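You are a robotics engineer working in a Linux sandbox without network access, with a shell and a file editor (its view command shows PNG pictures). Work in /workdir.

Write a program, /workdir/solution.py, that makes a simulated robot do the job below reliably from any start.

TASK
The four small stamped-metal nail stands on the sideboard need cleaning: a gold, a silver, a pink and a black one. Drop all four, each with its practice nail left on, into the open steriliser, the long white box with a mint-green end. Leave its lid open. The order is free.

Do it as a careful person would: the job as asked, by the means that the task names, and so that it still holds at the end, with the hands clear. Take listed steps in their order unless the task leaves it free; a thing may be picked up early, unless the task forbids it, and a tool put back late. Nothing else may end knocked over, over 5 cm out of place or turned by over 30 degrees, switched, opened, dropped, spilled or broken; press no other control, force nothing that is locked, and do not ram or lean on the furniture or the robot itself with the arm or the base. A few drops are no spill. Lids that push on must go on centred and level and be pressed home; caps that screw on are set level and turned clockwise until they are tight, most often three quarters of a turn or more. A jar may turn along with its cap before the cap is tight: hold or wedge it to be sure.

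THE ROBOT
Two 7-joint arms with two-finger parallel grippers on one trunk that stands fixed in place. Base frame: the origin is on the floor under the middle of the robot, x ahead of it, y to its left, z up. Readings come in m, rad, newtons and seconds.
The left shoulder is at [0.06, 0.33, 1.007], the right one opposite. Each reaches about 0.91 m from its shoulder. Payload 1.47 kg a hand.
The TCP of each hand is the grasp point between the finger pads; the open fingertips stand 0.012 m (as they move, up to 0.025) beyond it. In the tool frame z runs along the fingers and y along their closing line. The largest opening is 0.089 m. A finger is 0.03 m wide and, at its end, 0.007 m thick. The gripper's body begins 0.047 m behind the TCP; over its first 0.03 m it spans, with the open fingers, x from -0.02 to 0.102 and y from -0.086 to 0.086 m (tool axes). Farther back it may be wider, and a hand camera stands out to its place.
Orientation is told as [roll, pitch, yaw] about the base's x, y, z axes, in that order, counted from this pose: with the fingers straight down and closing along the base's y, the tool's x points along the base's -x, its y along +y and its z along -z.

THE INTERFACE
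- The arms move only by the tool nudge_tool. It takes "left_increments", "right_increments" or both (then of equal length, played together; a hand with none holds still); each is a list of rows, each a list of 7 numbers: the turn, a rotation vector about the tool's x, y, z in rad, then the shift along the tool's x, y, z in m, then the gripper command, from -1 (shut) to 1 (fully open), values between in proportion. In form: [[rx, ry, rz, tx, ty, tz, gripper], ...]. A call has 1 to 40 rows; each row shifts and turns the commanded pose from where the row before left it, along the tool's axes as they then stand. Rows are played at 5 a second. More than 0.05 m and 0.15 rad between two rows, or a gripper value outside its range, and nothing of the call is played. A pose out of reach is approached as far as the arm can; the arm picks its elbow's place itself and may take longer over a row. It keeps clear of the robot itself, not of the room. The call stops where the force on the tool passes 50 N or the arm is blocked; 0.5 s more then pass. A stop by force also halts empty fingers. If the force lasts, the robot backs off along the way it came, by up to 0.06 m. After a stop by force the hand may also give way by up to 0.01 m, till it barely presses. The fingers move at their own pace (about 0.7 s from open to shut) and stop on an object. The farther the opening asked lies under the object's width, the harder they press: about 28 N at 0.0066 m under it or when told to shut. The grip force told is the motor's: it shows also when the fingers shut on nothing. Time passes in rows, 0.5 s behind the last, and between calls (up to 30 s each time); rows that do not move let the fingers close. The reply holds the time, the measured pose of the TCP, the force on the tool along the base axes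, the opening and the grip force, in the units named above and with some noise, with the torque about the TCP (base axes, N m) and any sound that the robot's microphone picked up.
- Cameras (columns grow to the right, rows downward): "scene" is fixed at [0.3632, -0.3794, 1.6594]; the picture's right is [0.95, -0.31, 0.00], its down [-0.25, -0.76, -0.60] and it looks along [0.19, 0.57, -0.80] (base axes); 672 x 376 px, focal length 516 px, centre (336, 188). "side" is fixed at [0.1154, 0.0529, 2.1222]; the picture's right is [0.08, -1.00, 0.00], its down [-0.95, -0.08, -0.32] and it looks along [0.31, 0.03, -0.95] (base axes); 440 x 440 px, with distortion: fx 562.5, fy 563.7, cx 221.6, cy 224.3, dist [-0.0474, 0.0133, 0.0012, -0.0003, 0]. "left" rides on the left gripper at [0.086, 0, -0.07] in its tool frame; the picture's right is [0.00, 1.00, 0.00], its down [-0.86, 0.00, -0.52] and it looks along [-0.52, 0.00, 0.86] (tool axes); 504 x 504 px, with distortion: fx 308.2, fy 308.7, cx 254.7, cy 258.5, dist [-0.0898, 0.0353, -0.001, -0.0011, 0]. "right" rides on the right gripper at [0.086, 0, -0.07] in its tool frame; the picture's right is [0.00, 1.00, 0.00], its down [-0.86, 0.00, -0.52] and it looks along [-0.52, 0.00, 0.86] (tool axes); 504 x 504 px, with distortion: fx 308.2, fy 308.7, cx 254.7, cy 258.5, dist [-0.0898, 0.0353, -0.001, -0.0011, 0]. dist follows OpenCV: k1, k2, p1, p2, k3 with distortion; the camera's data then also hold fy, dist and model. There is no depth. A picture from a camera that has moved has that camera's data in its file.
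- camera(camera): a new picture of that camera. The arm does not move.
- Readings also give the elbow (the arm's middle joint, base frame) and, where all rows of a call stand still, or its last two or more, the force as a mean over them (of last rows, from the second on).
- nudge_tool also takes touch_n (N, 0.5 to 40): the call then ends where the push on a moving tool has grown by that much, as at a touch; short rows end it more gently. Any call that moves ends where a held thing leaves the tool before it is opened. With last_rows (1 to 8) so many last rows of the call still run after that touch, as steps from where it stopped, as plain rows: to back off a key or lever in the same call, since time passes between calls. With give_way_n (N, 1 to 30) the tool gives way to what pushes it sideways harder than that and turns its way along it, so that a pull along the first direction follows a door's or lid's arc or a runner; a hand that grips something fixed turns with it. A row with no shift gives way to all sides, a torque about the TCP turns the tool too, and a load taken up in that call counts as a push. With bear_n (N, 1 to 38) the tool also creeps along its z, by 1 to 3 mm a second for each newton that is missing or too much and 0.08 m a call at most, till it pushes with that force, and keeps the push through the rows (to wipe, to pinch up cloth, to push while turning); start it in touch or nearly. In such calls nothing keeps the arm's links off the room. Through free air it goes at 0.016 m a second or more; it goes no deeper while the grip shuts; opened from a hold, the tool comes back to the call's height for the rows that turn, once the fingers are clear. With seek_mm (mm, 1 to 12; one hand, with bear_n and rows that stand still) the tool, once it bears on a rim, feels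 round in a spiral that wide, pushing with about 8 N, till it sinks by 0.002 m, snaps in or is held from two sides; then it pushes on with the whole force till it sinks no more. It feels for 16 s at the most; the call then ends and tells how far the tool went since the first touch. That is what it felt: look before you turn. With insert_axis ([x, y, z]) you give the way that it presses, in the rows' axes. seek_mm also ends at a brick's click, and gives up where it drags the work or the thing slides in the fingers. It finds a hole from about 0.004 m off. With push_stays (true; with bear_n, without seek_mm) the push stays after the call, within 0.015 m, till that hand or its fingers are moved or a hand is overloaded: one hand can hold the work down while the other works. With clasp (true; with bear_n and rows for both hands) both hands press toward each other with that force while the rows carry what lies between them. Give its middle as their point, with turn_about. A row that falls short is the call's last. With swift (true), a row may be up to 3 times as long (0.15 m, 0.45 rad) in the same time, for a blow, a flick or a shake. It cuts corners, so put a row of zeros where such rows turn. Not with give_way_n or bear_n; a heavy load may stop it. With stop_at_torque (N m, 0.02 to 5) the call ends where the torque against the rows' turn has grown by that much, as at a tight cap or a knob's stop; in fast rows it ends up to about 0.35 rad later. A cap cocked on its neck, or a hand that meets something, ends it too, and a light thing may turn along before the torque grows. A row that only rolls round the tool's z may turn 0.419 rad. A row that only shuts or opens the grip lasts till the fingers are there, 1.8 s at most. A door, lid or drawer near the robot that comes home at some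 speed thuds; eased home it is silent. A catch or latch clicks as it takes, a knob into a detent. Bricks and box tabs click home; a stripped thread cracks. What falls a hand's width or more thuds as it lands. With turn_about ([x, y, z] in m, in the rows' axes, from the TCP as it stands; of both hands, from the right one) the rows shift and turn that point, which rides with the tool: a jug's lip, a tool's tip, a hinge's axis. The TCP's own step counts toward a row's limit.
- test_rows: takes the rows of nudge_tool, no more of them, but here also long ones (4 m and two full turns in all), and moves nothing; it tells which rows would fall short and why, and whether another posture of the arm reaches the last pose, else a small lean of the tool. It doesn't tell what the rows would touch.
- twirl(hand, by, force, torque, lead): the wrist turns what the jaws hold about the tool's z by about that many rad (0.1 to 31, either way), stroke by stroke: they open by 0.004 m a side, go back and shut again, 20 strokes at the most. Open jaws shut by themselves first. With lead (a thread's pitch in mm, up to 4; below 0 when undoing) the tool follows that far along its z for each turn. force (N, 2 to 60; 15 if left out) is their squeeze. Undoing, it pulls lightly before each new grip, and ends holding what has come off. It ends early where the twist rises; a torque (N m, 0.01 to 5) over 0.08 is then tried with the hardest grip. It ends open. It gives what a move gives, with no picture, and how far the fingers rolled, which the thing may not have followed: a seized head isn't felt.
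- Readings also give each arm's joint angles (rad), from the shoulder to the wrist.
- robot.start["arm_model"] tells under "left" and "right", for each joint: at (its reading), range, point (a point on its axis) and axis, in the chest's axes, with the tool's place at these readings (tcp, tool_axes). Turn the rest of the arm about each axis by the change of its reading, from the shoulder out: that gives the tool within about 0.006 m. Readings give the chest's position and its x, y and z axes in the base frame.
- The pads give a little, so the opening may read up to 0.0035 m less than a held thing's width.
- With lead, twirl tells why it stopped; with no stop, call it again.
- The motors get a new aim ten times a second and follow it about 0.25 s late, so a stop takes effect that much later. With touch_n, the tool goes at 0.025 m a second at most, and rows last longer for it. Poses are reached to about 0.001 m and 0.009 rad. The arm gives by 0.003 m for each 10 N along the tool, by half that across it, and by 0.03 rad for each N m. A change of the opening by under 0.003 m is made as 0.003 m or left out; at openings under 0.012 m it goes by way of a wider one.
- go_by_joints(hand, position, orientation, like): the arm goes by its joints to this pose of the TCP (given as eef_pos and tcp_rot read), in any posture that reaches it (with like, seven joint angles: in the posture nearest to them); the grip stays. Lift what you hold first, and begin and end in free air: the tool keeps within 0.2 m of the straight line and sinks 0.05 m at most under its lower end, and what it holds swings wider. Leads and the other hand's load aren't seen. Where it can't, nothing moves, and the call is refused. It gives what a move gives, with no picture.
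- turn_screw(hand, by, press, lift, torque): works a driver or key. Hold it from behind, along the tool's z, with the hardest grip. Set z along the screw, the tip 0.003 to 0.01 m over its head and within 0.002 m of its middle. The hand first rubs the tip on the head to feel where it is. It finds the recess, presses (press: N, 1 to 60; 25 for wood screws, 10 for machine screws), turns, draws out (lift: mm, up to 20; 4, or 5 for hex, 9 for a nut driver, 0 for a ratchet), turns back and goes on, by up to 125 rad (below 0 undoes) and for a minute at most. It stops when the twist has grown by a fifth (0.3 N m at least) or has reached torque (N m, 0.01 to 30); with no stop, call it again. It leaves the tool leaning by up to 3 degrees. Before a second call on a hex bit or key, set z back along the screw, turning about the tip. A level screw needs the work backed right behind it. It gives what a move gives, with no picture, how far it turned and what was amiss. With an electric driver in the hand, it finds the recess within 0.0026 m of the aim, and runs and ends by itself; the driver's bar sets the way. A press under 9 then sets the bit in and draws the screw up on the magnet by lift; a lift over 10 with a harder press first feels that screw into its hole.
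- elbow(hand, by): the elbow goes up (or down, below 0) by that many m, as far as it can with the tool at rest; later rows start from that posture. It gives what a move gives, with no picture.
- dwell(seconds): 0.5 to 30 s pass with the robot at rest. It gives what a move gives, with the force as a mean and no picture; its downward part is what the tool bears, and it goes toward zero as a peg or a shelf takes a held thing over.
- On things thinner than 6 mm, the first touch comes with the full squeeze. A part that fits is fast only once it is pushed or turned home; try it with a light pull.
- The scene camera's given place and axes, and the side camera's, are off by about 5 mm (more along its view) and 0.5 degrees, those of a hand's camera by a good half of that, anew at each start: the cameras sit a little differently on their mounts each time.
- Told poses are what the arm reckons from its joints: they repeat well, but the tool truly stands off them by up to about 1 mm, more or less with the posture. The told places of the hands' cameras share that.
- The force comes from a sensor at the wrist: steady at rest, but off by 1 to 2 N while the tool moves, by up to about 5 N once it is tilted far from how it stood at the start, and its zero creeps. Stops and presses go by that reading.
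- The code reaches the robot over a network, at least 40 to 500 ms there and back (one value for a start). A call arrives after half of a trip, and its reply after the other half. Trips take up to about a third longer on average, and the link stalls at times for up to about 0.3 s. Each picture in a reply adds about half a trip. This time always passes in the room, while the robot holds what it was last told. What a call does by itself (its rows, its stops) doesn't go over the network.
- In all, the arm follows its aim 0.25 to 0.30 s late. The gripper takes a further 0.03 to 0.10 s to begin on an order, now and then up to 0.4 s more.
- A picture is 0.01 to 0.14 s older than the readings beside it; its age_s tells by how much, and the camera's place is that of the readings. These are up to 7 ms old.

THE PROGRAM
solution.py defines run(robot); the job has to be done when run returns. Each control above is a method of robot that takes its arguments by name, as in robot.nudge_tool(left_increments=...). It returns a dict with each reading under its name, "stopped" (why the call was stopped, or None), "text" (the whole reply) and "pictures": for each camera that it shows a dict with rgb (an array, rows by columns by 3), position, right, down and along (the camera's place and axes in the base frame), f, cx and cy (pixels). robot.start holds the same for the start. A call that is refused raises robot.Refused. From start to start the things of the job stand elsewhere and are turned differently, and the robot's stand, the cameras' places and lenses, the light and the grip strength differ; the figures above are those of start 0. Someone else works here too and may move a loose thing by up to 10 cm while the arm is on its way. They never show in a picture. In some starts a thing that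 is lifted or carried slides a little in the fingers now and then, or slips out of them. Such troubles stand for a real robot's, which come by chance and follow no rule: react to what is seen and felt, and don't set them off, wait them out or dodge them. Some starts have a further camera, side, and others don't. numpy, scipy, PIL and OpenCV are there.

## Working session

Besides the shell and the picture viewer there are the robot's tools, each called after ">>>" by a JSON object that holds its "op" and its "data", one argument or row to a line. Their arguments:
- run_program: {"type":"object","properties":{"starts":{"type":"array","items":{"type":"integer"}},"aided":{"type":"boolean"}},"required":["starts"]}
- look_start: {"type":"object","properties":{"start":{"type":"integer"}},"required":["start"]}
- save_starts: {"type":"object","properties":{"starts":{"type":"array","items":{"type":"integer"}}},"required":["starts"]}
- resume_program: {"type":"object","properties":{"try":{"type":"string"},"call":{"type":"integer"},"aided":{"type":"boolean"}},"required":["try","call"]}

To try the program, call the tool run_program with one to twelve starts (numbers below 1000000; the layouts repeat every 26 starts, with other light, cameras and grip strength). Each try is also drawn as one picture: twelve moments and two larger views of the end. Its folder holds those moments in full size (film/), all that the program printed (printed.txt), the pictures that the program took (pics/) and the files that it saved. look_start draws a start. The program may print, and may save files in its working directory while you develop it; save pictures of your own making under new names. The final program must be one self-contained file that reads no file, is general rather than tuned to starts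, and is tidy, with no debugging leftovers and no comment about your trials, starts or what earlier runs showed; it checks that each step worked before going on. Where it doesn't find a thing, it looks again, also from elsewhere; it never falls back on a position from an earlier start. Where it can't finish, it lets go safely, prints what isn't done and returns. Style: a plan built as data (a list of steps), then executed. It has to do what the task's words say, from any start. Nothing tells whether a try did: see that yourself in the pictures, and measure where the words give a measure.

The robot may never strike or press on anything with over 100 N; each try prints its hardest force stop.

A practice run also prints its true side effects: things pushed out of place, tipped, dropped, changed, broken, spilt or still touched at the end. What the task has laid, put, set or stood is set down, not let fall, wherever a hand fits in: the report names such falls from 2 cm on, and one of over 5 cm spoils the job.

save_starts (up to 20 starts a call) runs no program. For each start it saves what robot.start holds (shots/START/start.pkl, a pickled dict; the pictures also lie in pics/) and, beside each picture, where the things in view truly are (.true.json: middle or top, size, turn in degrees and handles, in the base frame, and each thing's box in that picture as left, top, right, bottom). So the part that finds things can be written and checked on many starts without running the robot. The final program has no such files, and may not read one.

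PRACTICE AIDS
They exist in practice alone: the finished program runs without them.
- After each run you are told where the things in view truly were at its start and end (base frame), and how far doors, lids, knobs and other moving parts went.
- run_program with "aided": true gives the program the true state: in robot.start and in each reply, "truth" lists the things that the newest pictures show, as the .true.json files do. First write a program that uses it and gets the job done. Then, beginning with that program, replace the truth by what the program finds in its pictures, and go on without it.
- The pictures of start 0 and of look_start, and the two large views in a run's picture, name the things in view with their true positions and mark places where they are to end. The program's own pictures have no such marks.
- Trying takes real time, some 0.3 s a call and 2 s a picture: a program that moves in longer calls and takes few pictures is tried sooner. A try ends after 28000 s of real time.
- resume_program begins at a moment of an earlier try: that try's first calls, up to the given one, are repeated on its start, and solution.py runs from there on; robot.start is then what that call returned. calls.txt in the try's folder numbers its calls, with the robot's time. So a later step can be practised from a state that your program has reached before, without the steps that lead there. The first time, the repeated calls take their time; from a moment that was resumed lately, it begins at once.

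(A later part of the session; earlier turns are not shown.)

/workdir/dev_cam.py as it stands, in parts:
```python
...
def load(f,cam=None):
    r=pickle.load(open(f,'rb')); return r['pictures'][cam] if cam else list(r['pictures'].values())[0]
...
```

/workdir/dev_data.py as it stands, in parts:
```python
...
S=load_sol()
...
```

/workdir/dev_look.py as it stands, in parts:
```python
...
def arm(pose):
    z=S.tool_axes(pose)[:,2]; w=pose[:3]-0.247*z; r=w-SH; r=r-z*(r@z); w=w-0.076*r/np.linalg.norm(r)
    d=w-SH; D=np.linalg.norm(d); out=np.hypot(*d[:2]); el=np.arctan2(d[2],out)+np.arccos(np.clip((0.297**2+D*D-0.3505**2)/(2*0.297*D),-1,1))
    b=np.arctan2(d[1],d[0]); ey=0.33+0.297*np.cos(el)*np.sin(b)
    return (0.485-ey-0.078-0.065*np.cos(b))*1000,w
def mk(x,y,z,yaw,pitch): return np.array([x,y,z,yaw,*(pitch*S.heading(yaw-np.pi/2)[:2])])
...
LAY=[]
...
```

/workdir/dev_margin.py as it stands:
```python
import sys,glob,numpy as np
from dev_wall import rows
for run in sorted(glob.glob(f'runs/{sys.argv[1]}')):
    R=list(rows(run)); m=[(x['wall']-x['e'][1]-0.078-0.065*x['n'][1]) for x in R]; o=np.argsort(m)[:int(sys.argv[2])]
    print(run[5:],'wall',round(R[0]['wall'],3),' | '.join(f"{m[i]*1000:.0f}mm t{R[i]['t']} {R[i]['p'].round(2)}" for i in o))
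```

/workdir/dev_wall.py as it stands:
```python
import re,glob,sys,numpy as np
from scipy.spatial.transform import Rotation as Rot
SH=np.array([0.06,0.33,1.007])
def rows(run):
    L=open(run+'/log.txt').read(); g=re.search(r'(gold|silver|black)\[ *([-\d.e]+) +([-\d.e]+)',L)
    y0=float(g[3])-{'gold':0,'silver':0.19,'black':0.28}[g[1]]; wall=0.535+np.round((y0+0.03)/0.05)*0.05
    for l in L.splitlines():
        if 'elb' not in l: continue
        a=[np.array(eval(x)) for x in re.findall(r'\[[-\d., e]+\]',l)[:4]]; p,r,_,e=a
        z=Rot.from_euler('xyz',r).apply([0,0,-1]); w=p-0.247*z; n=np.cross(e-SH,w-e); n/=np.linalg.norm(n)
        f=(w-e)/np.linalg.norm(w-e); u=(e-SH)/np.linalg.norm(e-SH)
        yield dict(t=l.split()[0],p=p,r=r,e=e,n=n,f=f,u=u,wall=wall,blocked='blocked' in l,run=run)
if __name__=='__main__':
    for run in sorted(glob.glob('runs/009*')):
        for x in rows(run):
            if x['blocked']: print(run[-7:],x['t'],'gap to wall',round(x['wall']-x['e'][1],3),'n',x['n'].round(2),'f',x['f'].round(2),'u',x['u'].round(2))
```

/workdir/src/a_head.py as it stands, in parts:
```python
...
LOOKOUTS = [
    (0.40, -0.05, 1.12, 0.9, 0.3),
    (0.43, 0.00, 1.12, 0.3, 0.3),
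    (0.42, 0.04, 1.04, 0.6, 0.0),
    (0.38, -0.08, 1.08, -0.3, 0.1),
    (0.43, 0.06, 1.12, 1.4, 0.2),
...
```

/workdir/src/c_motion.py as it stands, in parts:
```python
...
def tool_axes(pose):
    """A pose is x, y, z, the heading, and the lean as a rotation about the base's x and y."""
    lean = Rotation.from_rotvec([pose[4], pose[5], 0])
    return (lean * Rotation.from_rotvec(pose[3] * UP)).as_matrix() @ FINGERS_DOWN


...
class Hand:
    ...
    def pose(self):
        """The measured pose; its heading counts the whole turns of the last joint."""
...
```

>>> {"op": "run_program", "data": {
  "starts": [33,35,38,39,40,42,43,44]
}}

```text
start 33: the program ran to its end; ended at 154 s after 85 calls; force stops 0; side effects: none; picture: runs/013_start33/film.png
truly, at the start (base frame, m): gold nail stand middle [0.39, -0.08, 0.818], turned -90.0 degrees; tool steriliser middle [0.616, 0.079, 0.834], turned -99.0 degrees; silver nail stand middle [0.39, 0.11, 0.818], turned -90.0 degrees; black nail stand middle [0.39, 0.2, 0.818], turned -90.0 degrees; pink nail stand middle [0.38, 0.02, 0.818], turned 0.0 degrees; practice nail middle [0.39, 0.2, 0.836], turned -90.0 degrees; plum polish bottle middle [0.6, 0.26, 1.334], turned -104.0 degrees; practice nail middle [0.39, -0.08, 0.836], turned -90.0 degrees; practice nail middle [0.39, 0.11, 0.836], turned -90.0 degrees; ash polish bottle middle [0.6, -0.148, 1.334], turned -86.0 degrees; coral polish bottle middle [0.608, 0.192, 1.334], turned -95.0 degrees; cocoa polish bottle middle [0.616, -0.08, 1.334], turned -95.0 degrees; lemon polish bottle middle [0.608, -0.012, 1.334], turned -104.0 degrees; practice nail middle [0.38, 0.02, 0.836], turned 0.0 degrees; disinfectant spray trigger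 middle [0.45, -0.369, 0.98], turned to -0.0 degrees (shut 0.0, open 20.0); mint polish bottle middle [0.616, 0.124, 1.334], turned -86.0 degrees
truly, at the end (base frame, m): gold nail stand middle [0.609, 0.086, 0.83], turned -178.0 degrees; tool steriliser middle [0.616, 0.079, 0.834], turned -99.0 degrees; silver nail stand middle [0.605, 0.046, 0.83], turned 179.0 degrees; black nail stand middle [0.621, 0.173, 0.83], turned -170.0 degrees; pink nail stand middle [0.617, 0.131, 0.83], turned 6.0 degrees; disinfectant spray trigger middle [0.45, -0.369, 0.98], turned to -0.0 degrees (shut 0.0, open 20.0); lemon polish bottle middle [0.608, -0.012, 1.334], turned -104.0 degrees; cocoa polish bottle middle [0.616, -0.08, 1.334], turned -95.0 degrees; ash polish bottle middle [0.6, -0.148, 1.334], turned -86.0 degrees; sky polish bottle middle [0.6, 0.056, 1.334], turned -77.0 degrees; steriliser start button middle [0.578, -0.027, 0.868], slid to -0.0 (shut 0.0, open 0.002); lemon brush cap middle [0.608, -0.012, 1.349], turned -104.0 degrees; cocoa brush cap middle [0.616, -0.08, 1.349], turned -95.0 degrees; ash brush cap middle [0.6, -0.148, 1.349], turned -86.0 degrees; sky brush cap middle [0.6, 0.056, 1.349], turned -77.0 degrees; sand polish bottle middle [0.608, -0.216, 1.334], turned -77.0 degrees
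truly, parts that move: disinfectant spray trigger turns from 0 (shut) to 20 (open) degrees: -0 at the start, -0 to -0 on the way, -0 at the end; steriliser start button slides from 0 (shut) to 2 (open) mm: -0 at the start, -0 to -0 on the way, -0 at the end; steriliser lid turns from 0 (shut) to 105 (open) degrees: 105 at the start, 105 to 105 on the way, 105 at the end; top sideboard drawer slides from 0 (shut) to 308 (open) mm: 0 at the start, 0 to 0 on the way, 0 at the end
All four stands are in the steriliser, with their nails on.
max elbow y 0.3328 cpu 14.6

start 35: the program ran to its end; ended at 171 s after 94 calls; force stops 0; side effects: none; picture: runs/013_start35/film.png
truly, at the start (base frame, m): gold nail stand middle [0.44, -0.03, 0.818], turned -90.0 degrees; tool steriliser middle [0.597, 0.077, 0.834], turned -103.0 degrees; silver nail stand middle [0.44, 0.16, 0.818], turned -90.0 degrees; black nail stand middle [0.44, 0.25, 0.818], turned -90.0 degrees; pink nail stand middle [0.43, 0.07, 0.818], turned 0.0 degrees; practice nail middle [0.44, 0.25, 0.836], turned -90.0 degrees; practice nail middle [0.44, -0.03, 0.836], turned -90.0 degrees; practice nail middle [0.44, 0.16, 0.836], turned -90.0 degrees; steriliser start button middle [0.551, -0.026, 0.868], slid to -0.0 (shut 0.0, open 0.002); practice nail middle [0.43, 0.07, 0.836], turned 0.0 degrees; disinfectant spray trigger middle [0.5, -0.319, 0.98], turned to -0.0 degrees (shut 0.0, open 20.0); ash polish bottle middle [0.65, -0.098, 1.334], turned -86.0 degrees; cocoa polish bottle middle [0.666, -0.03, 1.334], turned -95.0 degrees; lemon polish bottle middle [0.658, 0.038, 1.334], turned -104.0 degrees; steriliser lid middle [0.674, 0.088, 0.915], turned to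 105.0 degrees (shut 0.0, open 105.0); sand polish bottle middle [0.658, -0.166, 1.334], turned -77.0 degrees
truly, at the end (base frame, m): gold nail stand middle [0.586, 0.083, 0.83], turned -179.0 degrees; tool steriliser middle [0.597, 0.077, 0.834], turned -103.0 degrees; silver nail stand middle [0.609, 0.167, 0.83], turned -171.0 degrees; black nail stand middle [0.582, 0.044, 0.83], turned 177.0 degrees; pink nail stand middle [0.602, 0.127, 0.83], turned 5.0 degrees; steriliser start button middle [0.551, -0.026, 0.868], slid to -0.0 (shut 0.0, open 0.002); disinfectant spray trigger middle [0.5, -0.319, 0.98], turned to -0.0 degrees (shut 0.0, open 20.0); ash polish bottle middle [0.65, -0.098, 1.334], turned -86.0 degrees; practice nail middle [0.582, 0.044, 0.848], turned 177.0 degrees; sand polish bottle middle [0.658, -0.166, 1.334], turned -77.0 degrees; practice nail middle [0.586, 0.083, 0.848], turned -179.0 degrees; sky polish bottle middle [0.65, 0.106, 1.334], turned -77.0 degrees; disinfectant spray middle [0.5, -0.35, 0.912], turned -90.0 degrees; steriliser lid middle [0.674, 0.088, 0.915], turned to 105.0 degrees (shut 0.0, open 105.0); practice nail middle [0.602, 0.127, 0.848], turned 5.0 degrees; practice nail middle [0.609, 0.167, 0.848], turned -171.0 degrees
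truly, parts that move: steriliser start button slides from 0 (shut) to 2 (open) mm: -0 at the start, -0 to -0 on the way, -0 at the end; disinfectant spray trigger turns from 0 (shut) to 20 (open) degrees: -0 at the start, -0 to -0 on the way, -0 at the end; steriliser lid turns from 0 (shut) to 105 (open) degrees: 105 at the start, 105 to 105 on the way, 105 at the end; top sideboard drawer slides from 0 (shut) to 308 (open) mm: 0 at the start, 0 to 0 on the way, 0 at the end; left sideboard door turns from 0 (shut) to 108 (open) degrees: 0 at the start, 0 to 0 on the way, 0 at the end
All four stands are in the steriliser, with their nails on.
max elbow y 0.3921 cpu 19.6

start 38: the program ran to its end; ended at 175 s after 91 calls; force stops 0; side effects: none; picture: runs/013_start38/film.png
truly, at the start (base frame, m): gold nail stand middle [0.44, -0.08, 0.818], turned -90.0 degrees; tool steriliser middle [0.63, 0.096, 0.834], turned -110.0 degrees; silver nail stand middle [0.44, 0.11, 0.818], turned -90.0 degrees; black nail stand middle [0.44, 0.2, 0.818], turned -90.0 degrees; pink nail stand middle [0.43, 0.02, 0.818], turned 0.0 degrees; practice nail middle [0.44, 0.2, 0.836], turned -90.0 degrees; practice nail middle [0.44, 0.11, 0.836], turned -90.0 degrees; practice nail middle [0.44, -0.08, 0.836], turned -90.0 degrees; practice nail middle [0.43, 0.02, 0.836], turned 0.0 degrees; ash polish bottle middle [0.65, -0.148, 1.334], turned -86.0 degrees; disinfectant spray trigger middle [0.5, -0.369, 0.98], turned to -0.0 degrees (shut 0.0, open 20.0); cocoa polish bottle middle [0.666, -0.08, 1.334], turned -95.0 degrees; lemon polish bottle middle [0.658, -0.012, 1.334], turned -104.0 degrees; steriliser start button middle [0.571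, 0.0, 0.868], slid to -0.0 (shut 0.0, open 0.002); sky polish bottle middle [0.65, 0.056, 1.334], turned -77.0 degrees; cocoa brush cap middle [0.666, -0.08, 1.349], turned -95.0 degrees
truly, at the end (base frame, m): gold nail stand middle [0.625, 0.104, 0.83], turned -176.0 degrees; tool steriliser middle [0.63, 0.096, 0.834], turned -110.0 degrees; silver nail stand middle [0.61, 0.064, 0.83], turned 180.0 degrees; black nail stand middle [0.655, 0.19, 0.83], turned -142.0 degrees; pink nail stand middle [0.641, 0.146, 0.83], turned 8.0 degrees; disinfectant spray trigger middle [0.5, -0.369, 0.98], turned to -0.0 degrees (shut 0.0, open 20.0); steriliser start button middle [0.571, 0.0, 0.868], slid to -0.0 (shut 0.0, open 0.002); lemon polish bottle middle [0.658, -0.012, 1.334], turned -104.0 degrees; cocoa polish bottle middle [0.666, -0.08, 1.334], turned -95.0 degrees; ash polish bottle middle [0.65, -0.148, 1.334], turned -86.0 degrees; sky polish bottle middle [0.65, 0.056, 1.334], turned -77.0 degrees; practice nail middle [0.61, 0.064, 0.848], turned 180.0 degrees; cocoa brush cap middle [0.666, -0.08, 1.349], turned -95.0 degrees; disinfectant spray middle [0.5, -0.4, 0.912], turned -90.0 degrees; practice nail middle [0.625, 0.104, 0.848], turned -176.0 degrees; steriliser lid middle [0.708, 0.098, 0.915], turned to 105.0 degrees (shut 0.0, open 105.0)
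truly, parts that move: disinfectant spray trigger turns from 0 (shut) to 20 (open) degrees: -0 at the start, -0 to -0 on the way, -0 at the end; steriliser start button slides from 0 (shut) to 2 (open) mm: -0 at the start, -0 to -0 on the way, -0 at the end; steriliser lid turns from 0 (shut) to 105 (open) degrees: 105 at the start, 105 to 105 on the way, 105 at the end; top sideboard drawer slides from 0 (shut) to 308 (open) mm: 0 at the start, 0 to 0 on the way, 0 at the end; left sideboard door turns from 0 (shut) to 108 (open) degrees: 0 at the start, 0 to 0 on the way, 0 at the end
All four stands are in the steriliser, with their nails on.
max elbow y 0.3451 cpu 20.2

start 39: the program ran to its end; ended at 152 s after 87 calls; force stops 0; side effects: none; picture: runs/013_start39/film.png
truly, at the start (base frame, m): gold nail stand middle [0.44, -0.03, 0.818], turned -90.0 degrees; tool steriliser middle [0.664, 0.139, 0.834], turned -46.0 degrees; silver nail stand middle [0.44, 0.16, 0.818], turned -90.0 degrees; black nail stand middle [0.44, 0.25, 0.818], turned -90.0 degrees; pink nail stand middle [0.43, 0.07, 0.818], turned 0.0 degrees; practice nail middle [0.44, -0.03, 0.836], turned -90.0 degrees; disinfectant spray trigger middle [0.5, -0.319, 0.98], turned to -0.0 degrees (shut 0.0, open 20.0); practice nail middle [0.43, 0.07, 0.836], turned 0.0 degrees; practice nail middle [0.44, 0.25, 0.836], turned -90.0 degrees; practice nail middle [0.44, 0.16, 0.836], turned -90.0 degrees; ash polish bottle middle [0.65, -0.098, 1.334], turned -86.0 degrees; disinfectant spray middle [0.5, -0.35, 0.912], turned -90.0 degrees; sand polish bottle middle [0.658, -0.166, 1.334], turned -77.0 degrees; coral polish bottle middle [0.658, 0.242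, 1.334], turned -95.0 degrees; plum polish bottle middle [0.65, 0.31, 1.334], turned -104.0 degrees; cocoa polish bottle middle [0.666, -0.03, 1.334], turned -95.0 degrees
truly, at the end (base frame, m): gold nail stand middle [0.689, 0.104, 0.83], turned -137.0 degrees; tool steriliser middle [0.664, 0.139, 0.834], turned -46.0 degrees; silver nail stand middle [0.623, 0.17, 0.83], turned -136.0 degrees; black nail stand middle [0.598, 0.197, 0.83], turned -136.0 degrees; pink nail stand middle [0.654, 0.139, 0.83], turned 44.0 degrees; disinfectant spray trigger middle [0.5, -0.319, 0.98], turned to -0.0 degrees (shut 0.0, open 20.0); ash polish bottle middle [0.65, -0.098, 1.334], turned -86.0 degrees; cocoa polish bottle middle [0.666, -0.03, 1.334], turned -95.0 degrees; lemon polish bottle middle [0.658, 0.038, 1.334], turned -104.0 degrees; sand polish bottle middle [0.658, -0.166, 1.334], turned -77.0 degrees; ash brush cap middle [0.65, -0.098, 1.349], turned -86.0 degrees; sky polish bottle middle [0.65, 0.106, 1.334], turned -77.0 degrees; cocoa brush cap middle [0.666, -0.03, 1.349], turned -95.0 degrees; disinfectant spray middle [0.5, -0.35, 0.912], turned -90.0 degrees; lemon brush cap middle [0.658, 0.038, 1.349], turned -104.0 degrees; sky brush cap middle [0.65, 0.106, 1.349], turned -77.0 degrees
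truly, parts that move: disinfectant spray trigger turns from 0 (shut) to 20 (open) degrees: -0 at the start, -0 to -0 on the way, -0 at the end; steriliser start button slides from 0 (shut) to 2 (open) mm: -0 at the start, -0 to -0 on the way, -0 at the end; steriliser lid turns from 0 (shut) to 105 (open) degrees: 105 at the start, 105 to 105 on the way, 105 at the end; top sideboard drawer slides from 0 (shut) to 308 (open) mm: 0 at the start, 0 to 0 on the way, 0 at the end; left sideboard door turns from 0 (shut) to 108 (open) degrees: 0 at the start, 0 to 0 on the way, 0 at the end
All four stands are in the steriliser, with their nails on.
max elbow y 0.3981 cpu 12.6

start 40: the program ran to its end; ended at 147 s after 87 calls; force stops 0; side effects: none; picture: runs/013_start40/film.png
truly, at the start (base frame, m): gold nail stand middle [0.49, -0.08, 0.818], turned -90.0 degrees; tool steriliser middle [0.696, 0.084, 0.834], turned -65.0 degrees; silver nail stand middle [0.49, 0.11, 0.818], turned -90.0 degrees; black nail stand middle [0.49, 0.2, 0.818], turned -90.0 degrees; pink nail stand middle [0.48, 0.02, 0.818], turned 0.0 degrees; practice nail middle [0.49, -0.08, 0.836], turned -90.0 degrees; practice nail middle [0.48, 0.02, 0.836], turned 0.0 degrees; plum polish bottle middle [0.7, 0.26, 1.334], turned -104.0 degrees; disinfectant spray trigger middle [0.55, -0.369, 0.98], turned to -0.0 degrees (shut 0.0, open 20.0); coral polish bottle middle [0.708, 0.192, 1.334], turned -95.0 degrees; practice nail middle [0.49, 0.2, 0.836], turned -90.0 degrees; plum brush cap middle [0.7, 0.26, 1.349], turned -104.0 degrees; coral brush cap middle [0.708, 0.192, 1.349], turned -95.0 degrees; mint polish bottle middle [0.716, 0.124, 1.334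], turned -86.0 degrees; practice nail middle [0.49, 0.11, 0.836], turned -90.0 degrees; sky polish bottle middle [0.7, 0.056, 1.334], turned -77.0 degrees
truly, at the end (base frame, m): gold nail stand middle [0.706, 0.048, 0.83], turned -155.0 degrees; tool steriliser middle [0.696, 0.084, 0.834], turned -65.0 degrees; silver nail stand middle [0.668, 0.127, 0.83], turned -155.0 degrees; black nail stand middle [0.653, 0.162, 0.83], turned -155.0 degrees; pink nail stand middle [0.688, 0.086, 0.83], turned 25.0 degrees; disinfectant spray trigger middle [0.55, -0.369, 0.98], turned to -0.0 degrees (shut 0.0, open 20.0); lemon polish bottle middle [0.708, -0.012, 1.334], turned -104.0 degrees; ash polish bottle middle [0.7, -0.148, 1.334], turned -86.0 degrees; cocoa polish bottle middle [0.716, -0.08, 1.334], turned -95.0 degrees; sky polish bottle middle [0.7, 0.056, 1.334], turned -77.0 degrees; lemon brush cap middle [0.708, -0.012, 1.349], turned -104.0 degrees; ash brush cap middle [0.7, -0.148, 1.349], turned -86.0 degrees; disinfectant spray middle [0.55, -0.4, 0.912], turned -90.0 degrees; cocoa brush cap middle [0.716, -0.08, 1.349], turned -95.0 degrees; sky brush cap middle [0.7, 0.056, 1.349], turned -77.0 degrees; sand polish bottle middle [0.708, -0.216, 1.334], turned -77.0 degrees
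truly, parts that move: disinfectant spray trigger turns from 0 (shut) to 20 (open) degrees: -0 at the start, -0 to -0 on the way, -0 at the end; steriliser start button slides from 0 (shut) to 2 (open) mm: -0 at the start, -0 to -0 on the way, -0 at the end; steriliser lid turns from 0 (shut) to 105 (open) degrees: 105 at the start, 105 to 105 on the way, 105 at the end; top sideboard drawer slides from 0 (shut) to 308 (open) mm: 0 at the start, 0 to 0 on the way, 0 at the end; left sideboard door turns from 0 (shut) to 108 (open) degrees: 0 at the start, 0 to 0 on the way, 0 at the end
All four stands are in the steriliser, with their nails on.
max elbow y 0.346 cpu 13.9

start 42: the program ran to its end; ended at 170 s after 97 calls; force stops 0; side effects: none; picture: runs/013_start42/film.png
truly, at the start (base frame, m): gold nail stand middle [0.44, -0.03, 0.818], turned -90.0 degrees; tool steriliser middle [0.653, 0.129, 0.834], turned -41.0 degrees; silver nail stand middle [0.44, 0.16, 0.818], turned -90.0 degrees; black nail stand middle [0.44, 0.25, 0.818], turned -90.0 degrees; pink nail stand middle [0.43, 0.07, 0.818], turned 0.0 degrees; practice nail middle [0.44, -0.03, 0.836], turned -90.0 degrees; disinfectant spray trigger middle [0.5, -0.319, 0.98], turned to -0.0 degrees (shut 0.0, open 20.0); practice nail middle [0.44, 0.25, 0.836], turned -90.0 degrees; practice nail middle [0.43, 0.07, 0.836], turned 0.0 degrees; practice nail middle [0.44, 0.16, 0.836], turned -90.0 degrees; sand polish bottle middle [0.658, -0.166, 1.334], turned -77.0 degrees; steriliser lid middle [0.68, 0.202, 0.915], turned to 105.0 degrees (shut 0.0, open 105.0); disinfectant spray middle [0.5, -0.35, 0.912], turned -90.0 degrees; steriliser start button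 middle [0.721, 0.039, 0.868], slid to -0.0 (shut 0.0, open 0.002)
truly, at the end (base frame, m): gold nail stand middle [0.643, 0.127, 0.83], turned -131.0 degrees; tool steriliser middle [0.653, 0.129, 0.834], turned -41.0 degrees; silver nail stand middle [0.672, 0.101, 0.83], turned -132.0 degrees; black nail stand middle [0.581, 0.183, 0.83], turned -131.0 degrees; pink nail stand middle [0.611, 0.158, 0.83], turned 47.0 degrees; disinfectant spray trigger middle [0.5, -0.319, 0.98], turned to -0.0 degrees (shut 0.0, open 20.0); sand polish bottle middle [0.658, -0.166, 1.334], turned -77.0 degrees; disinfectant spray middle [0.5, -0.35, 0.912], turned -90.0 degrees; practice nail middle [0.611, 0.157, 0.848], turned 47.0 degrees; practice nail middle [0.581, 0.183, 0.848], turned -131.0 degrees; practice nail middle [0.643, 0.127, 0.848], turned -131.0 degrees; practice nail middle [0.672, 0.101, 0.848], turned -132.0 degrees; steriliser start button middle [0.721, 0.039, 0.868], slid to -0.0 (shut 0.0, open 0.002); sponge middle [0.47, -0.48, 0.816]; steriliser lid middle [0.68, 0.202, 0.915], turned to 105.0 degrees (shut 0.0, open 105.0)
truly, parts that move: disinfectant spray trigger turns from 0 (shut) to 20 (open) degrees: -0 at the start, -0 to -0 on the way, -0 at the end; steriliser lid turns from 0 (shut) to 105 (open) degrees: 105 at the start, 105 to 105 on the way, 105 at the end; steriliser start button slides from 0 (shut) to 2 (open) mm: -0 at the start, -0 to -0 on the way, -0 at the end; top sideboard drawer slides from 0 (shut) to 308 (open) mm: 0 at the start, 0 to 0 on the way, 0 at the end; left sideboard door turns from 0 (shut) to 108 (open) degrees: 0 at the start, 0 to 0 on the way, 0 at the end
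Trying again: the left arm was stopped: stopped in row 9 (left hand): the arm was blocked (forearm on something outside); the commanded pose is now the measured one.
Trying again: the left arm was stopped: stopped in row 3 (left hand): the arm was blocked (forearm on something outside); the commanded pose is now the measured one.
Trying again: the left arm was stopped: stopped in row 3 (left hand): the arm was blocked (forearm on something outside); the commanded pose is now the measured one.
Trying again: the left arm was stopped: stopped in row 2 (left hand): the arm was blocked (forearm on something outside); the commanded pose is now the measured one.
All four stands are in the steriliser, with their nails on.
max elbow y 0.409 cpu 15.3

start 43: the program ran to its end; ended at 198 s after 104 calls; force stops 0; side effects: none; picture: runs/013_start43/film.png
truly, at the start (base frame, m): gold nail stand middle [0.44, -0.08, 0.818], turned -90.0 degrees; tool steriliser middle [0.634, 0.056, 0.834], turned -81.0 degrees; silver nail stand middle [0.44, 0.11, 0.818], turned -90.0 degrees; black nail stand middle [0.44, 0.2, 0.818], turned -90.0 degrees; pink nail stand middle [0.43, 0.02, 0.818], turned 0.0 degrees; practice nail middle [0.44, 0.2, 0.836], turned -90.0 degrees; practice nail middle [0.44, -0.08, 0.836], turned -90.0 degrees; practice nail middle [0.44, 0.11, 0.836], turned -90.0 degrees; practice nail middle [0.43, 0.02, 0.836], turned 0.0 degrees; sand polish bottle middle [0.658, -0.216, 1.334], turned -77.0 degrees; coral polish bottle middle [0.658, 0.192, 1.334], turned -95.0 degrees; steriliser start button middle [0.63, -0.057, 0.868], slid to -0.0 (shut 0.0, open 0.002); steriliser lid middle [0.701, 0.095, 0.915], turned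 to 105.0 degrees (shut 0.0, open 105.0); disinfectant spray middle [0.5, -0.4, 0.912], turned -90.0 degrees
truly, at the end (base frame, m): gold nail stand middle [0.626, 0.061, 0.83], turned -170.0 degrees; tool steriliser middle [0.634, 0.056, 0.834], turned -81.0 degrees; silver nail stand middle [0.612, 0.142, 0.83], turned -171.0 degrees; black nail stand middle [0.44, 0.2, 0.818], turned -90.0 degrees; pink nail stand middle [0.618, 0.105, 0.83], turned 10.0 degrees; disinfectant spray trigger middle [0.5, -0.369, 0.98], turned to -0.0 degrees (shut 0.0, open 20.0); steriliser start button middle [0.63, -0.057, 0.868], slid to -0.0 (shut 0.0, open 0.002); disinfectant spray middle [0.5, -0.4, 0.912], turned -90.0 degrees; sand polish bottle middle [0.658, -0.216, 1.334], turned -77.0 degrees; practice nail middle [0.626, 0.061, 0.848], turned -170.0 degrees; practice nail middle [0.44, 0.2, 0.836], turned -90.0 degrees; practice nail middle [0.618, 0.104, 0.848], turned 10.0 degrees; steriliser lid middle [0.701, 0.095, 0.915], turned to 105.0 degrees (shut 0.0, open 105.0); practice nail middle [0.612, 0.142, 0.848], turned -171.0 degrees; coral polish bottle middle [0.658, 0.192, 1.334], turned -95.0 degrees; sponge middle [0.47, -0.53, 0.816]
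truly, parts that move: steriliser start button slides from 0 (shut) to 2 (open) mm: -0 at the start, -0 to -0 on the way, -0 at the end; steriliser lid turns from 0 (shut) to 105 (open) degrees: 105 at the start, 105 to 105 on the way, 105 at the end; top sideboard drawer slides from 0 (shut) to 308 (open) mm: 0 at the start, 0 to 0 on the way, 0 at the end; left sideboard door turns from 0 (shut) to 108 (open) degrees: 0 at the start, 0 to 0 on the way, 0 at the end; disinfectant spray trigger turns from 0 (shut) to 20 (open) degrees: -0 at the start, -0 to -0 on the way, -0 at the end
 row 13 (left hand): the arm was blocked (forearm on something outside); the commanded pose is now the measured one.
Trying again: the left arm was stopped: stopped in row 3 (left hand): the arm was blocked (forearm on something outside); the commanded pose is now the measured one.
Trying again: the left arm was stopped: stopped in row 3 (left hand): the arm was blocked (forearm on something outside); the commanded pose is now the measured one.
Trying again: the left arm was stopped: stopped in row 3 (left hand): the arm was blocked (forearm on something outside); the commanded pose is now the measured one.
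Trying again: the left arm was stopped: stopped in row 3 (left hand): the arm was blocked (forearm on something outside); the commanded pose is now the measured one.
Trying again: the left arm was stopped: stopped in row 3 (left hand): the arm was blocked (forearm on something outside); the commanded pose is now the measured one.
Trying again: the left arm was stopped: stopped in row 3 (left hand): the arm was blocked (forearm on something outside); the commanded pose is now the measured one.
The step put_in failed: the black stand could not be put in.
Trying again: the left arm was stopped: stopped in row 8 (left hand): the arm was blocked (forearm on something outside); the commanded pose is now the measured one.
Trying again: the left arm was stopped: stopped in row 3 (left hand): the arm was blocked (forearm on something outside); the commanded pose is now the measured one.
Trying again: the left arm was stopped: stopped in row 3 (left hand): the arm was blocked (forearm on something outside); the commanded pose is now the measured one.
Trying again: the left arm was stopped: stopped in row 3 (left hand): the arm was blocked (forearm on something outside); the commanded pose is now the measured one.
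Trying again: the left arm was stopped: stopped in row 3 (left hand): the arm was blocked (forearm on something outside); the commanded pose is now the measured one.
Trying again: the left arm was stopped: stopped in row 3 (left hand): the arm was blocked (forearm on something outside); the commanded pose is now the measured one.
Trying again: the left arm was stopped: stopped in row 3 (left hand): the arm was blocked (forearm on something outside); the commanded pose is now the measured one.
The step put_in failed: the black stand could not be put in.
Not done: the black stand was not seen in the steriliser with its nail on.
max elbow y 0.3632 cpu 15.9

start 44: the program ran to its end; ended at 247 s after 128 calls; force stops 0; side effects: none; picture: runs/013_start44/film.png
truly, at the start (base frame, m): gold nail stand middle [0.44, -0.03, 0.818], turned -90.0 degrees; tool steriliser middle [0.649, 0.002, 0.834], turned 7.0 degrees; silver nail stand middle [0.44, 0.16, 0.818], turned -90.0 degrees; black nail stand middle [0.44, 0.25, 0.818], turned -90.0 degrees; pink nail stand middle [0.43, 0.07, 0.818], turned 0.0 degrees; practice nail middle [0.44, 0.25, 0.836], turned -90.0 degrees; disinfectant spray trigger middle [0.5, -0.319, 0.98], turned to -0.0 degrees (shut 0.0, open 20.0); practice nail middle [0.44, 0.16, 0.836], turned -90.0 degrees; ash polish bottle middle [0.65, -0.098, 1.334], turned -86.0 degrees; practice nail middle [0.44, -0.03, 0.836], turned -90.0 degrees; sand polish bottle middle [0.658, -0.166, 1.334], turned -77.0 degrees; practice nail middle [0.43, 0.07, 0.836], turned 0.0 degrees; steriliser lid middle [0.612, 0.071, 0.915], turned to 105.0 degrees (shut 0.0, open 105.0); disinfectant spray middle [0.5, -0.35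, 0.912], turned -90.0 degrees
truly, at the end (base frame, m): gold nail stand middle [0.689, 0.001, 0.83], turned -80.0 degrees; tool steriliser middle [0.649, 0.002, 0.834], turned 7.0 degrees; silver nail stand middle [0.602, -0.013, 0.83], turned -82.0 degrees; black nail stand middle [0.553, -0.016, 0.83], turned -82.0 degrees; pink nail stand middle [0.645, -0.006, 0.83], turned 98.0 degrees; disinfectant spray trigger middle [0.5, -0.319, 0.98], turned to -0.0 degrees (shut 0.0, open 20.0); practice nail middle [0.553, -0.016, 0.848], turned -82.0 degrees; steriliser lid middle [0.612, 0.071, 0.915], turned to 105.0 degrees (shut 0.0, open 105.0); ash polish bottle middle [0.65, -0.098, 1.334], turned -86.0 degrees; practice nail middle [0.602, -0.012, 0.848], turned -82.0 degrees; sand polish bottle middle [0.658, -0.166, 1.334], turned -77.0 degrees; disinfectant spray middle [0.5, -0.35, 0.912], turned -90.0 degrees; practice nail middle [0.645, -0.006, 0.848], turned 98.0 degrees; practice nail middle [0.689, 0.001, 0.848], turned -80.0 degrees; sponge middle [0.47, -0.48, 0.816]; steriliser start button middle [0.761, -0.005, 0.868], slid to -0.0 (shut 0.0, open 0.002)
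truly, parts that move: disinfectant spray trigger turns from 0 (shut) to 20 (open) degrees: -0 at the start, -0 to -0 on the way, -0 at the end; steriliser lid turns from 0 (shut) to 105 (open) degrees: 105 at the start, 105 to 105 on the way, 105 at the end; steriliser start button slides from 0 (shut) to 2 (open) mm: -0 at the start, -0 to -0 on the way, -0 at the end; top sideboard drawer slides from 0 (shut) to 308 (open) mm: 0 at the start, 0 to 0 on the way, 0 at the end; left sideboard door turns from 0 (shut) to 108 (open) degrees: 0 at the start, 0 to 0 on the way, 0 at the end
Trying again: the left arm was stopped: stopped in row 6 (left hand): the arm was blocked (forearm on something outside); the commanded pose is now the measured one.
Trying again: the left arm was stopped: stopped in row 5 (left hand): the arm was blocked (forearm on something outside); the commanded pose is now the measured one.
Trying again: the left arm was stopped: stopped in row 3 (left hand): the arm was blocked (forearm on something outside); the commanded pose is now the measured one.
Trying again: the left arm was stopped: stopped in row 4 (left hand): the arm was blocked (forearm on something outside); the commanded pose is now the measured one.
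Trying again: the left arm was stopped: stopped in row 3 (left hand): the arm was blocked (forearm on something outside); the commanded pose is now the measured one.
Trying again: the left arm was stopped: stopped in row 7 (left hand): the arm was blocked (forearm on something outside); the commanded pose is now the measured one.
Trying again: the left arm was stopped: stopped in row 3 (left hand): the arm was blocked (forearm on something outside); the commanded pose is now the measured one.
Trying again: the left arm was stopped: stopped in row 3 (left hand): the arm was blocked (forearm on something outside); the commanded pose is now the measured one.
Trying again: the left arm was stopped: stopped in row 3 (left hand): the arm was blocked (forearm on something outside); the commanded pose is now the measured one.
Trying again: the left arm was stopped: stopped in row 3 (left hand): the arm was blocked; the commanded pose is now the measured one.
Trying again: the left arm was stopped: stopped in row 4 (left hand): the arm was blocked (forearm on something outside); the commanded pose is now the measured one.
Trying again: the left arm was stopped: stopped in row 4 (left hand): the arm was blocked (forearm on something outside); the commanded pose is now the measured one.
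The step put_in failed: the black stand could not be put in.
Trying again: the left arm was stopped: stopped in row 9 (left hand): the arm was blocked (forearm on something outside); the commanded pose is now the measured one.
Trying again: the left arm was stopped: stopped in row 5 (left hand): the arm was blocked; the commanded pose is now the measured one.
All four stands are in the steriliser, with their nails on.
max elbow y 0.419 cpu 20.4
```

```bash
cd /workdir && export OMP_NUM_THREADS=1 && python dev_margin.py '013*' 2; cat > /tmp/m2.py <<'E'
import sys; sys.path.insert(0,'/workdir')
from dev_look import *
from dev_wall import rows
from scipy.spatial.transform import Rotation as Rot
for run in sys.argv[1:]:
  last=None; nb=0
  for x in rows('runs/'+run):
    if last is not None and np.linalg.norm((last-x['p'])[:2])<0.03 and not x['blocked']: continue
    last=x['p']; nb+=x['blocked']
    turn=Rot.from_euler('xyz',x['r']); _,_,z,w=turn.as_quat(); yaw=2*np.arctan2(z,w); lean=(turn*Rot.from_rotvec(-yaw*S.UP)).as_rotvec()
    m=arm(np.array([*x['p'],yaw,*lean[:2]]))[0]; real=(0.485-x['e'][1]-0.078-0.065*x['n'][1])*1000
    print(run[-2:],x['t'],x['p'].round(2),'yaw',round(yaw,1),'model',round(m),'real',round(real),'nz',round(x['n'][2],2),'BLOCKED' if x['blocked'] else '')
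    if nb>1: break
E
python /tmp/m2.py 013_start43 013_start44
```

```text
013_start33 wall 0.485 12mm t2.8 [0.4  0.23 1.11] | 13mm t128.9 [0.39 0.2  0.93]
013_start35 wall 0.535 4mm t3.0 [0.38 0.26 1.08] | 23mm t4.7 [0.43 0.26 1.08]
013_start38 wall 0.485 0mm t2.9 [0.41 0.21 1.1 ] | 4mm t4.4 [0.43 0.21 1.1 ]
013_start39 wall 0.535 2mm t2.8 [0.33 0.22 1.17] | 43mm t4.7 [0.43 0.22 1.17]
013_start40 wall 0.485 -1mm t2.6 [0.4  0.23 1.18] | 6mm t4.0 [0.43 0.23 1.18]
013_start42 wall 0.535 -11mm t126.6 [0.44 0.24 0.93] | -11mm t121.4 [0.45 0.24 0.93]
013_start43 wall 0.485 -10mm t175.4 [0.43 0.13 0.93] | -10mm t178.2 [0.43 0.13 0.93]
013_start44 wall 0.535 -10mm t129.2 [0.41 0.16 0.93] | -10mm t130.5 [0.41 0.16 0.93]
43 3.1 [0.38 0.26 1.1 ] yaw 0.0 model -6 real 182 nz 0.45 
43 4.9 [0.43 0.26 1.1 ] yaw 0.0 model 5 real 158 nz 0.43 
43 7.6 [ 0.43 -0.    1.12] yaw -0.5 model 80 real 199 nz 0.58 
43 16.4 [ 0.4  -0.05  1.12] yaw 0.9 model 135 real 150 nz 0.21 
43 26.8 [ 0.44 -0.08  0.93] yaw 1.6 model 140 real 193 nz 0.36 
43 43.5 [0.54 0.07 0.93] yaw 0.2 model 84 real 133 nz 0.25 
43 46.3 [0.62 0.06 0.93] yaw 0.2 model 106 real 170 nz 0.4 
43 61.3 [0.43 0.02 0.93] yaw -0.0 model 76 real 90 nz 0.07 
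43 75.9 [0.54 0.07 0.93] yaw 0.2 model 84 real 136 nz 0.26 
43 78.6 [0.62 0.1  0.93] yaw 0.2 model 84 real 151 nz 0.37 
43 94.7 [0.44 0.11 0.93] yaw 1.6 model 38 real 13 nz -0.11 
43 109.9 [0.54 0.07 0.93] yaw 0.2 model 84 real 147 nz 0.31 
43 112.7 [0.63 0.02 0.93] yaw 0.2 model 125 real 190 nz 0.48 
43 116.3 [0.61 0.14 0.93] yaw 0.2 model 69 real 145 nz 0.38 
43 128.3 [0.63 0.08 0.93] yaw 0.2 model 96 real 171 nz 0.45 
43 132.4 [0.47 0.18 0.93] yaw 1.3 model 29 real -9 nz -0.16 BLOCKED
43 136.0 [0.47 0.18 0.93] yaw 1.4 model 29 real -2 nz -0.12 BLOCKED
44 2.7 [0.36 0.29 1.11] yaw -0.0 model -3 real 214 nz 0.48 
44 4.4 [0.43 0.29 1.11] yaw 0.0 model 7 real 183 nz 0.47 
44 7.3 [ 0.43 -0.    1.12] yaw -0.6 model 79 real 195 nz 0.57 
44 16.0 [ 0.4  -0.05  1.12] yaw 0.9 model 136 real 149 nz 0.2 
44 25.9 [ 0.44 -0.03  0.93] yaw 1.6 model 109 real 158 nz 0.28 
44 39.7 [ 0.5  -0.09  0.93] yaw 1.7 model 161 real 226 nz 0.48 
44 42.2 [ 0.63 -0.09  0.93] yaw 1.7 model 179 real 225 nz 0.59 
44 45.2 [ 0.68 -0.    0.93] yaw 1.7 model 138 real 195 nz 0.57 
44 57.0 [ 0.63 -0.    0.93] yaw 1.7 model 139 real 206 nz 0.54 
44 60.4 [ 0.45 -0.    0.93] yaw 1.7 model 95 real 141 nz 0.25 
44 64.1 [0.43 0.07 0.93] yaw 0.1 model 54 real 54 nz -0.0 
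44 79.8 [ 0.5  -0.09  0.93] yaw 1.7 model 161 real 234 nz 0.53 
44 82.3 [ 0.63 -0.09  0.93] yaw 1.7 model 177 real 234 nz 0.66 
44 84.9 [ 0.64 -0.01  0.93] yaw 1.7 model 146 real 208 nz 0.61 
44 100.0 [ 0.36 -0.    0.93] yaw 1.7 model 67 real 53 nz -0.08 
44 102.5 [0.36 0.09 0.93] yaw 1.6 model 15 real -53 nz -0.34 BLOCKED
44 106.5 [0.41 0.13 0.93] yaw 1.6 model 20 real -54 nz -0.33 BLOCKED
```

```bash
cd /workdir && export OMP_NUM_THREADS=1 && cat > dev_ik.py <<'E'
import pickle,numpy as np
from scipy.spatial.transform import Rotation as Rot
from scipy.optimize import least_squares
D=pickle.load(open('/workdir/shots/0/start.pkl','rb')); M={k:np.array(v) for k,v in D['arm_model']['left'].items()}; CH=np.array([0,0,1.007])
def fk(q):
    R=np.eye(3); t=np.zeros(3); P=[];A=[]
    for p,a,d in zip(M['point'],M['axis'],q-M['at']):
        p=R@p+t; a=R@a/np.linalg.norm(a); P.append(p+CH); A.append(a); r=Rot.from_rotvec(a*d).as_matrix(); R=r@R; t=r@(t-p)+p
    return R@M['tcp']+t+CH,R@M['tool_axes'].T,np.array(P),np.array(A)
def solve(p,axes,e,q0):
    def f(q):
        t,R,P,A=fk(q); return np.r_[t-p,0.2*Rot.from_matrix(R@axes.T).as_rotvec(),P[3]-e,0.003*(q-q0)]
    return least_squares(f,q0).x
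if __name__=='__main__':
    import sys; from dev_wall import rows
    for run in sys.argv[1:]:
        q=None; last=None
        for x in rows('runs/'+run):
            axes=Rot.from_euler('xyz',x['r']).as_matrix()@np.diag([-1,1,-1.])
            if q is None: q=np.array([-1.1,-0.5,0.8,2,0.35,1.5,2.7]) if x['e'][1]<0.3 else np.array([0.3,-0.4,0,2,0,1.5,-2.7])
            q=solve(x['p'],axes,x['e'],q)
            if last is None or np.linalg.norm((last-x['p'])[:2])>0.05: print(run[-2:],x['t'],x['p'].round(2),q.round(2),'nz',x['n'][2].round(2)); last=x['p']
            if x['blocked']: break
E
python dev_ik.py 013_start43 013_start33
```

```text
43 3.1 [0.38 0.26 1.1 ] [-0.91 -0.77  0.7   2.09  0.47  1.67  2.83] nz 0.45
43 4.9 [0.43 0.26 1.1 ] [-1.01 -0.61  0.84  1.97  0.44  1.61  2.91] nz 0.43
43 7.6 [ 0.43 -0.    1.12] [-1.24 -0.63  1.43  1.47  0.63  1.73  2.9 ] nz 0.58
43 16.4 [ 0.4  -0.05  1.12] [-1.42 -0.28  2.24  1.39 -0.08  1.62  4.86] nz 0.21
43 26.8 [ 0.44 -0.08  0.93] [-1.59 -0.47  2.27  1.71  0.39  1.15  5.29] nz 0.36
43 43.5 [0.54 0.07 0.93] [-2.02 -0.37  2.43  1.77  0.27  1.1   3.62] nz 0.25
43 46.3 [0.62 0.06 0.93] [-2.23 -0.66  2.46  1.36  0.42  1.27  3.53] nz 0.4
43 61.3 [0.43 0.02 0.93] [-1.74 -0.11  2.42  2.06  0.08  1.    3.77] nz 0.07
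43 75.9 [0.54 0.07 0.93] [-1.98 -0.37  2.39  1.78  0.28  1.1   3.62] nz 0.26
43 78.6 [0.62 0.1  0.93] [-2.22 -0.57  2.43  1.51  0.39  1.2   3.47] nz 0.37
43 94.7 [0.44 0.11 0.93] [-1.54  0.13  2.1   2.22 -0.13  0.98  5.34] nz -0.11
43 109.9 [0.54 0.07 0.93] [-1.91 -0.41  2.29  1.78  0.34  1.11  3.57] nz 0.31
43 112.7 [0.63 0.02 0.93] [-2.21 -0.77  2.42  1.2   0.49  1.33  3.57] nz 0.48
43 116.3 [0.61 0.14 0.93] [-2.18 -0.53  2.34  1.6   0.4   1.19  3.38] nz 0.38
43 128.3 [0.63 0.08 0.93] [-2.21 -0.68  2.38  1.37  0.47  1.28  3.46] nz 0.45
43 132.4 [0.47 0.18 0.93] [-1.54  0.16  1.94  2.22 -0.2   1.    4.99] nz -0.16
33 2.8 [0.4  0.23 1.11] [ 0.13 -0.4   0.13  2.02  0.05  1.51 -2.9 ] nz 0.05
33 6.7 [ 0.43 -0.    1.12] [ 0.36  0.09  0.39  1.51 -0.04  1.55 -2.82] nz -0.03
33 10.3 [ 0.4  -0.05  1.12] [ 0.63  0.21  0.42  1.36 -0.37  1.69 -1.22] nz -0.08
33 35.2 [0.53 0.1  0.93] [ 0.16  0.21  0.32  1.91 -0.07  1.03 -2.64] nz -0.07
33 37.6 [0.61 0.09 0.93] [ 0.18  0.48  0.3   1.52 -0.15  1.16 -2.61] nz -0.14
33 52.0 [0.38 0.02 0.93] [ 0.26 -0.03  0.51  2.19  0.01  0.98 -2.37] nz 0.02
33 67.0 [0.53 0.1  0.93] [ 0.13  0.21  0.34  1.9  -0.08  1.04 -2.63] nz -0.07
33 69.4 [0.61 0.13 0.93] [ 0.11  0.44  0.29  1.58 -0.13  1.14 -2.62] nz -0.13
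33 85.0 [0.39 0.11 0.93] [ 0.24 -0.22  0.33  2.37  0.09  0.98 -0.97] nz 0.07
33 99.5 [0.53 0.1  0.93] [ 0.21  0.21  0.26  1.9  -0.06  1.04 -2.65] nz -0.06
33 101.9 [0.6  0.05 0.93] [ 0.29  0.52  0.26  1.47 -0.14  1.17 -2.6 ] nz -0.13
33 113.8 [0.62 0.11 0.93] [ 0.22  0.49  0.21  1.5  -0.11  1.16 -2.63] nz -0.1
33 118.2 [0.39 0.2  0.93] [ 0.21 -0.35  0.17  2.5   0.07  0.98 -1.24] nz 0.06
33 132.5 [0.53 0.1  0.93] [ 0.3   0.21  0.16  1.89 -0.04  1.05 -2.66] nz -0.03
33 135.1 [0.62 0.17 0.93] [ 0.2   0.4   0.09  1.63 -0.04  1.11 -2.67] nz -0.04
33 146.4 [0.62 0.11 0.93] [ 0.28  0.48  0.12  1.51 -0.06  1.16 -2.66] nz -0.06
33 151.8 [ 0.4  -0.05  0.93] [ 0.65  0.18  0.21  1.94 -0.04  1.03 -1.36] nz -0.04
```

```bash
cd /workdir && export OMP_NUM_THREADS=1 && cat > /tmp/j.py <<'E'
import sys; sys.path.insert(0,'/workdir')
from dev_ik import *
from dev_look import mk,S,LAY
import glob,re
def ik(pose,q0,j3=None):
    A=S.tool_axes(pose)
    def f(q):
        t,R,P,_=fk(q); return np.r_[t-pose[:3],0.2*Rot.from_matrix(R@A.T).as_rotvec(),0.001*(q-q0),0 if j3 is None else q[2]-j3]
    return least_squares(f,q0).x
qg=ik(mk(*S.LOOKOUTS[0]),np.array([0.63,0.21,0.42,1.36,-0.37,1.69,-1.22]),0.4); print(qg.round(2))
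def margin(q,wall):
    t,R,P,A=fk(q); return (wall-P[3,1]-0.078-0.065*abs(A[3,1]))*1000
for s in range(20):
    d=pickle.load(open(f'shots/{s}/start.pkl','rb')); q0=np.array(d['left_joint angles']); st=LAY[s][0]; wall=0.535+st[0,1]+0.03; shelf=st[0,0]+0.135
    Q=np.linspace(q0,qg,30); F=[fk(q) for q in Q]; T=np.array([f[0] for f in F]); W=np.array([f[2][6] for f in F]); C=np.array([f[0]+f[1]@[0.103,0,-0.095] for f in F])
    m=[margin(q,wall) for q in Q]
    print(s,'j3',q0[2],'margin start',round(m[0]),'min',round(min(m)),'| wrist to shelf start',round(shelf-W[0,0],3),'min',round(shelf-W[:,0].max(),3),'| tcp zmin',T[:,2].min().round(3),'| cam x-shelf',round(C[:,0].max()-shelf,3),'z',C[C[:,0].argmax(),2].round(3),'| cam y to wall',round(wall-C[:,1].max(),3))
E
python /tmp/j.py
```

```text
[ 0.65  0.21  0.4   1.36 -0.36  1.69 -1.22]
0 j3 0.798 margin start 183 min 94 | wrist to shelf start 0.18 min 0.164 | tcp zmin 1.087 | cam x-shelf -0.065 z 1.234 | cam y to wall 0.158
1 j3 -0.239 margin start -2 min -2 | wrist to shelf start 0.163 min 0.126 | tcp zmin 1.119 | cam x-shelf -0.201 z 1.192 | cam y to wall 0.246
2 j3 -0.227 margin start 1 min 1 | wrist to shelf start 0.259 min 0.225 | tcp zmin 1.119 | cam x-shelf -0.301 z 1.194 | cam y to wall 0.252
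3 j3 -0.033 margin start -1 min -1 | wrist to shelf start 0.163 min 0.155 | tcp zmin 1.12 | cam x-shelf -0.247 z 1.208 | cam y to wall 0.275
4 j3 0.503 margin start 256 min 139 | wrist to shelf start 0.218 min 0.134 | tcp zmin 1.12 | cam x-shelf -0.031 z 1.269 | cam y to wall 0.171
5 j3 -0.08 margin start 9 min 9 | wrist to shelf start 0.301 min 0.251 | tcp zmin 1.12 | cam x-shelf -0.304 z 1.18 | cam y to wall 0.315
6 j3 0.658 margin start 187 min 45 | wrist to shelf start 0.155 min 0.111 | tcp zmin 1.12 | cam x-shelf -0.011 z 1.276 | cam y to wall 0.152
7 j3 -0.005 margin start -1 min -1 | wrist to shelf start 0.114 min 0.105 | tcp zmin 1.12 | cam x-shelf -0.198 z 1.2 | cam y to wall 0.274
8 j3 0.59 margin start 286 min 143 | wrist to shelf start 0.271 min 0.21 | tcp zmin 1.12 | cam x-shelf -0.11 z 1.266 | cam y to wall 0.235
9 j3 -0.127 margin start 0 min 0 | wrist to shelf start 0.243 min 0.203 | tcp zmin 1.12 | cam x-shelf -0.254 z 1.18 | cam y to wall 0.328
10 j3 0.408 margin start 261 min 138 | wrist to shelf start 0.256 min 0.156 | tcp zmin 1.12 | cam x-shelf -0.055 z 1.259 | cam y to wall 0.199
11 j3 -0.119 margin start -3 min -3 | wrist to shelf start 0.203 min 0.152 | tcp zmin 1.12 | cam x-shelf -0.204 z 1.18 | cam y to wall 0.311
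12 j3 0.745 margin start 139 min 46 | wrist to shelf start 0.151 min 0.139 | tcp zmin 1.12 | cam x-shelf -0.035 z 1.258 | cam y to wall 0.15
13 j3 -0.232 margin start -2 min -2 | wrist to shelf start 0.211 min 0.174 | tcp zmin 1.085 | cam x-shelf -0.251 z 1.188 | cam y to wall 0.25
14 j3 0.744 margin start 58 min 36 | wrist to shelf start 0.137 min 0.129 | tcp zmin 1.113 | cam x-shelf -0.043 z 1.228 | cam y to wall 0.123
15 j3 -0.054 margin start 5 min 5 | wrist to shelf start 0.22 min 0.151 | tcp zmin 1.12 | cam x-shelf -0.204 z 1.18 | cam y to wall 0.29
16 j3 0.864 margin start 207 min 94 | wrist to shelf start 0.137 min 0.126 | tcp zmin 1.12 | cam x-shelf -0.022 z 1.281 | cam y to wall 0.152
17 j3 0.007 margin start -2 min -2 | wrist to shelf start 0.187 min 0.16 | tcp zmin 1.12 | cam x-shelf -0.245 z 1.211 | cam y to wall 0.232
18 j3 0.972 margin start 195 min 95 | wrist to shelf start 0.108 min 0.107 | tcp zmin 1.116 | cam x-shelf -0.012 z 1.262 | cam y to wall 0.152
19 j3 0.534 margin start 275 min 141 | wrist to shelf start 0.219 min 0.146 | tcp zmin 1.12 | cam x-shelf -0.043 z 1.256 | cam y to wall 0.194
```

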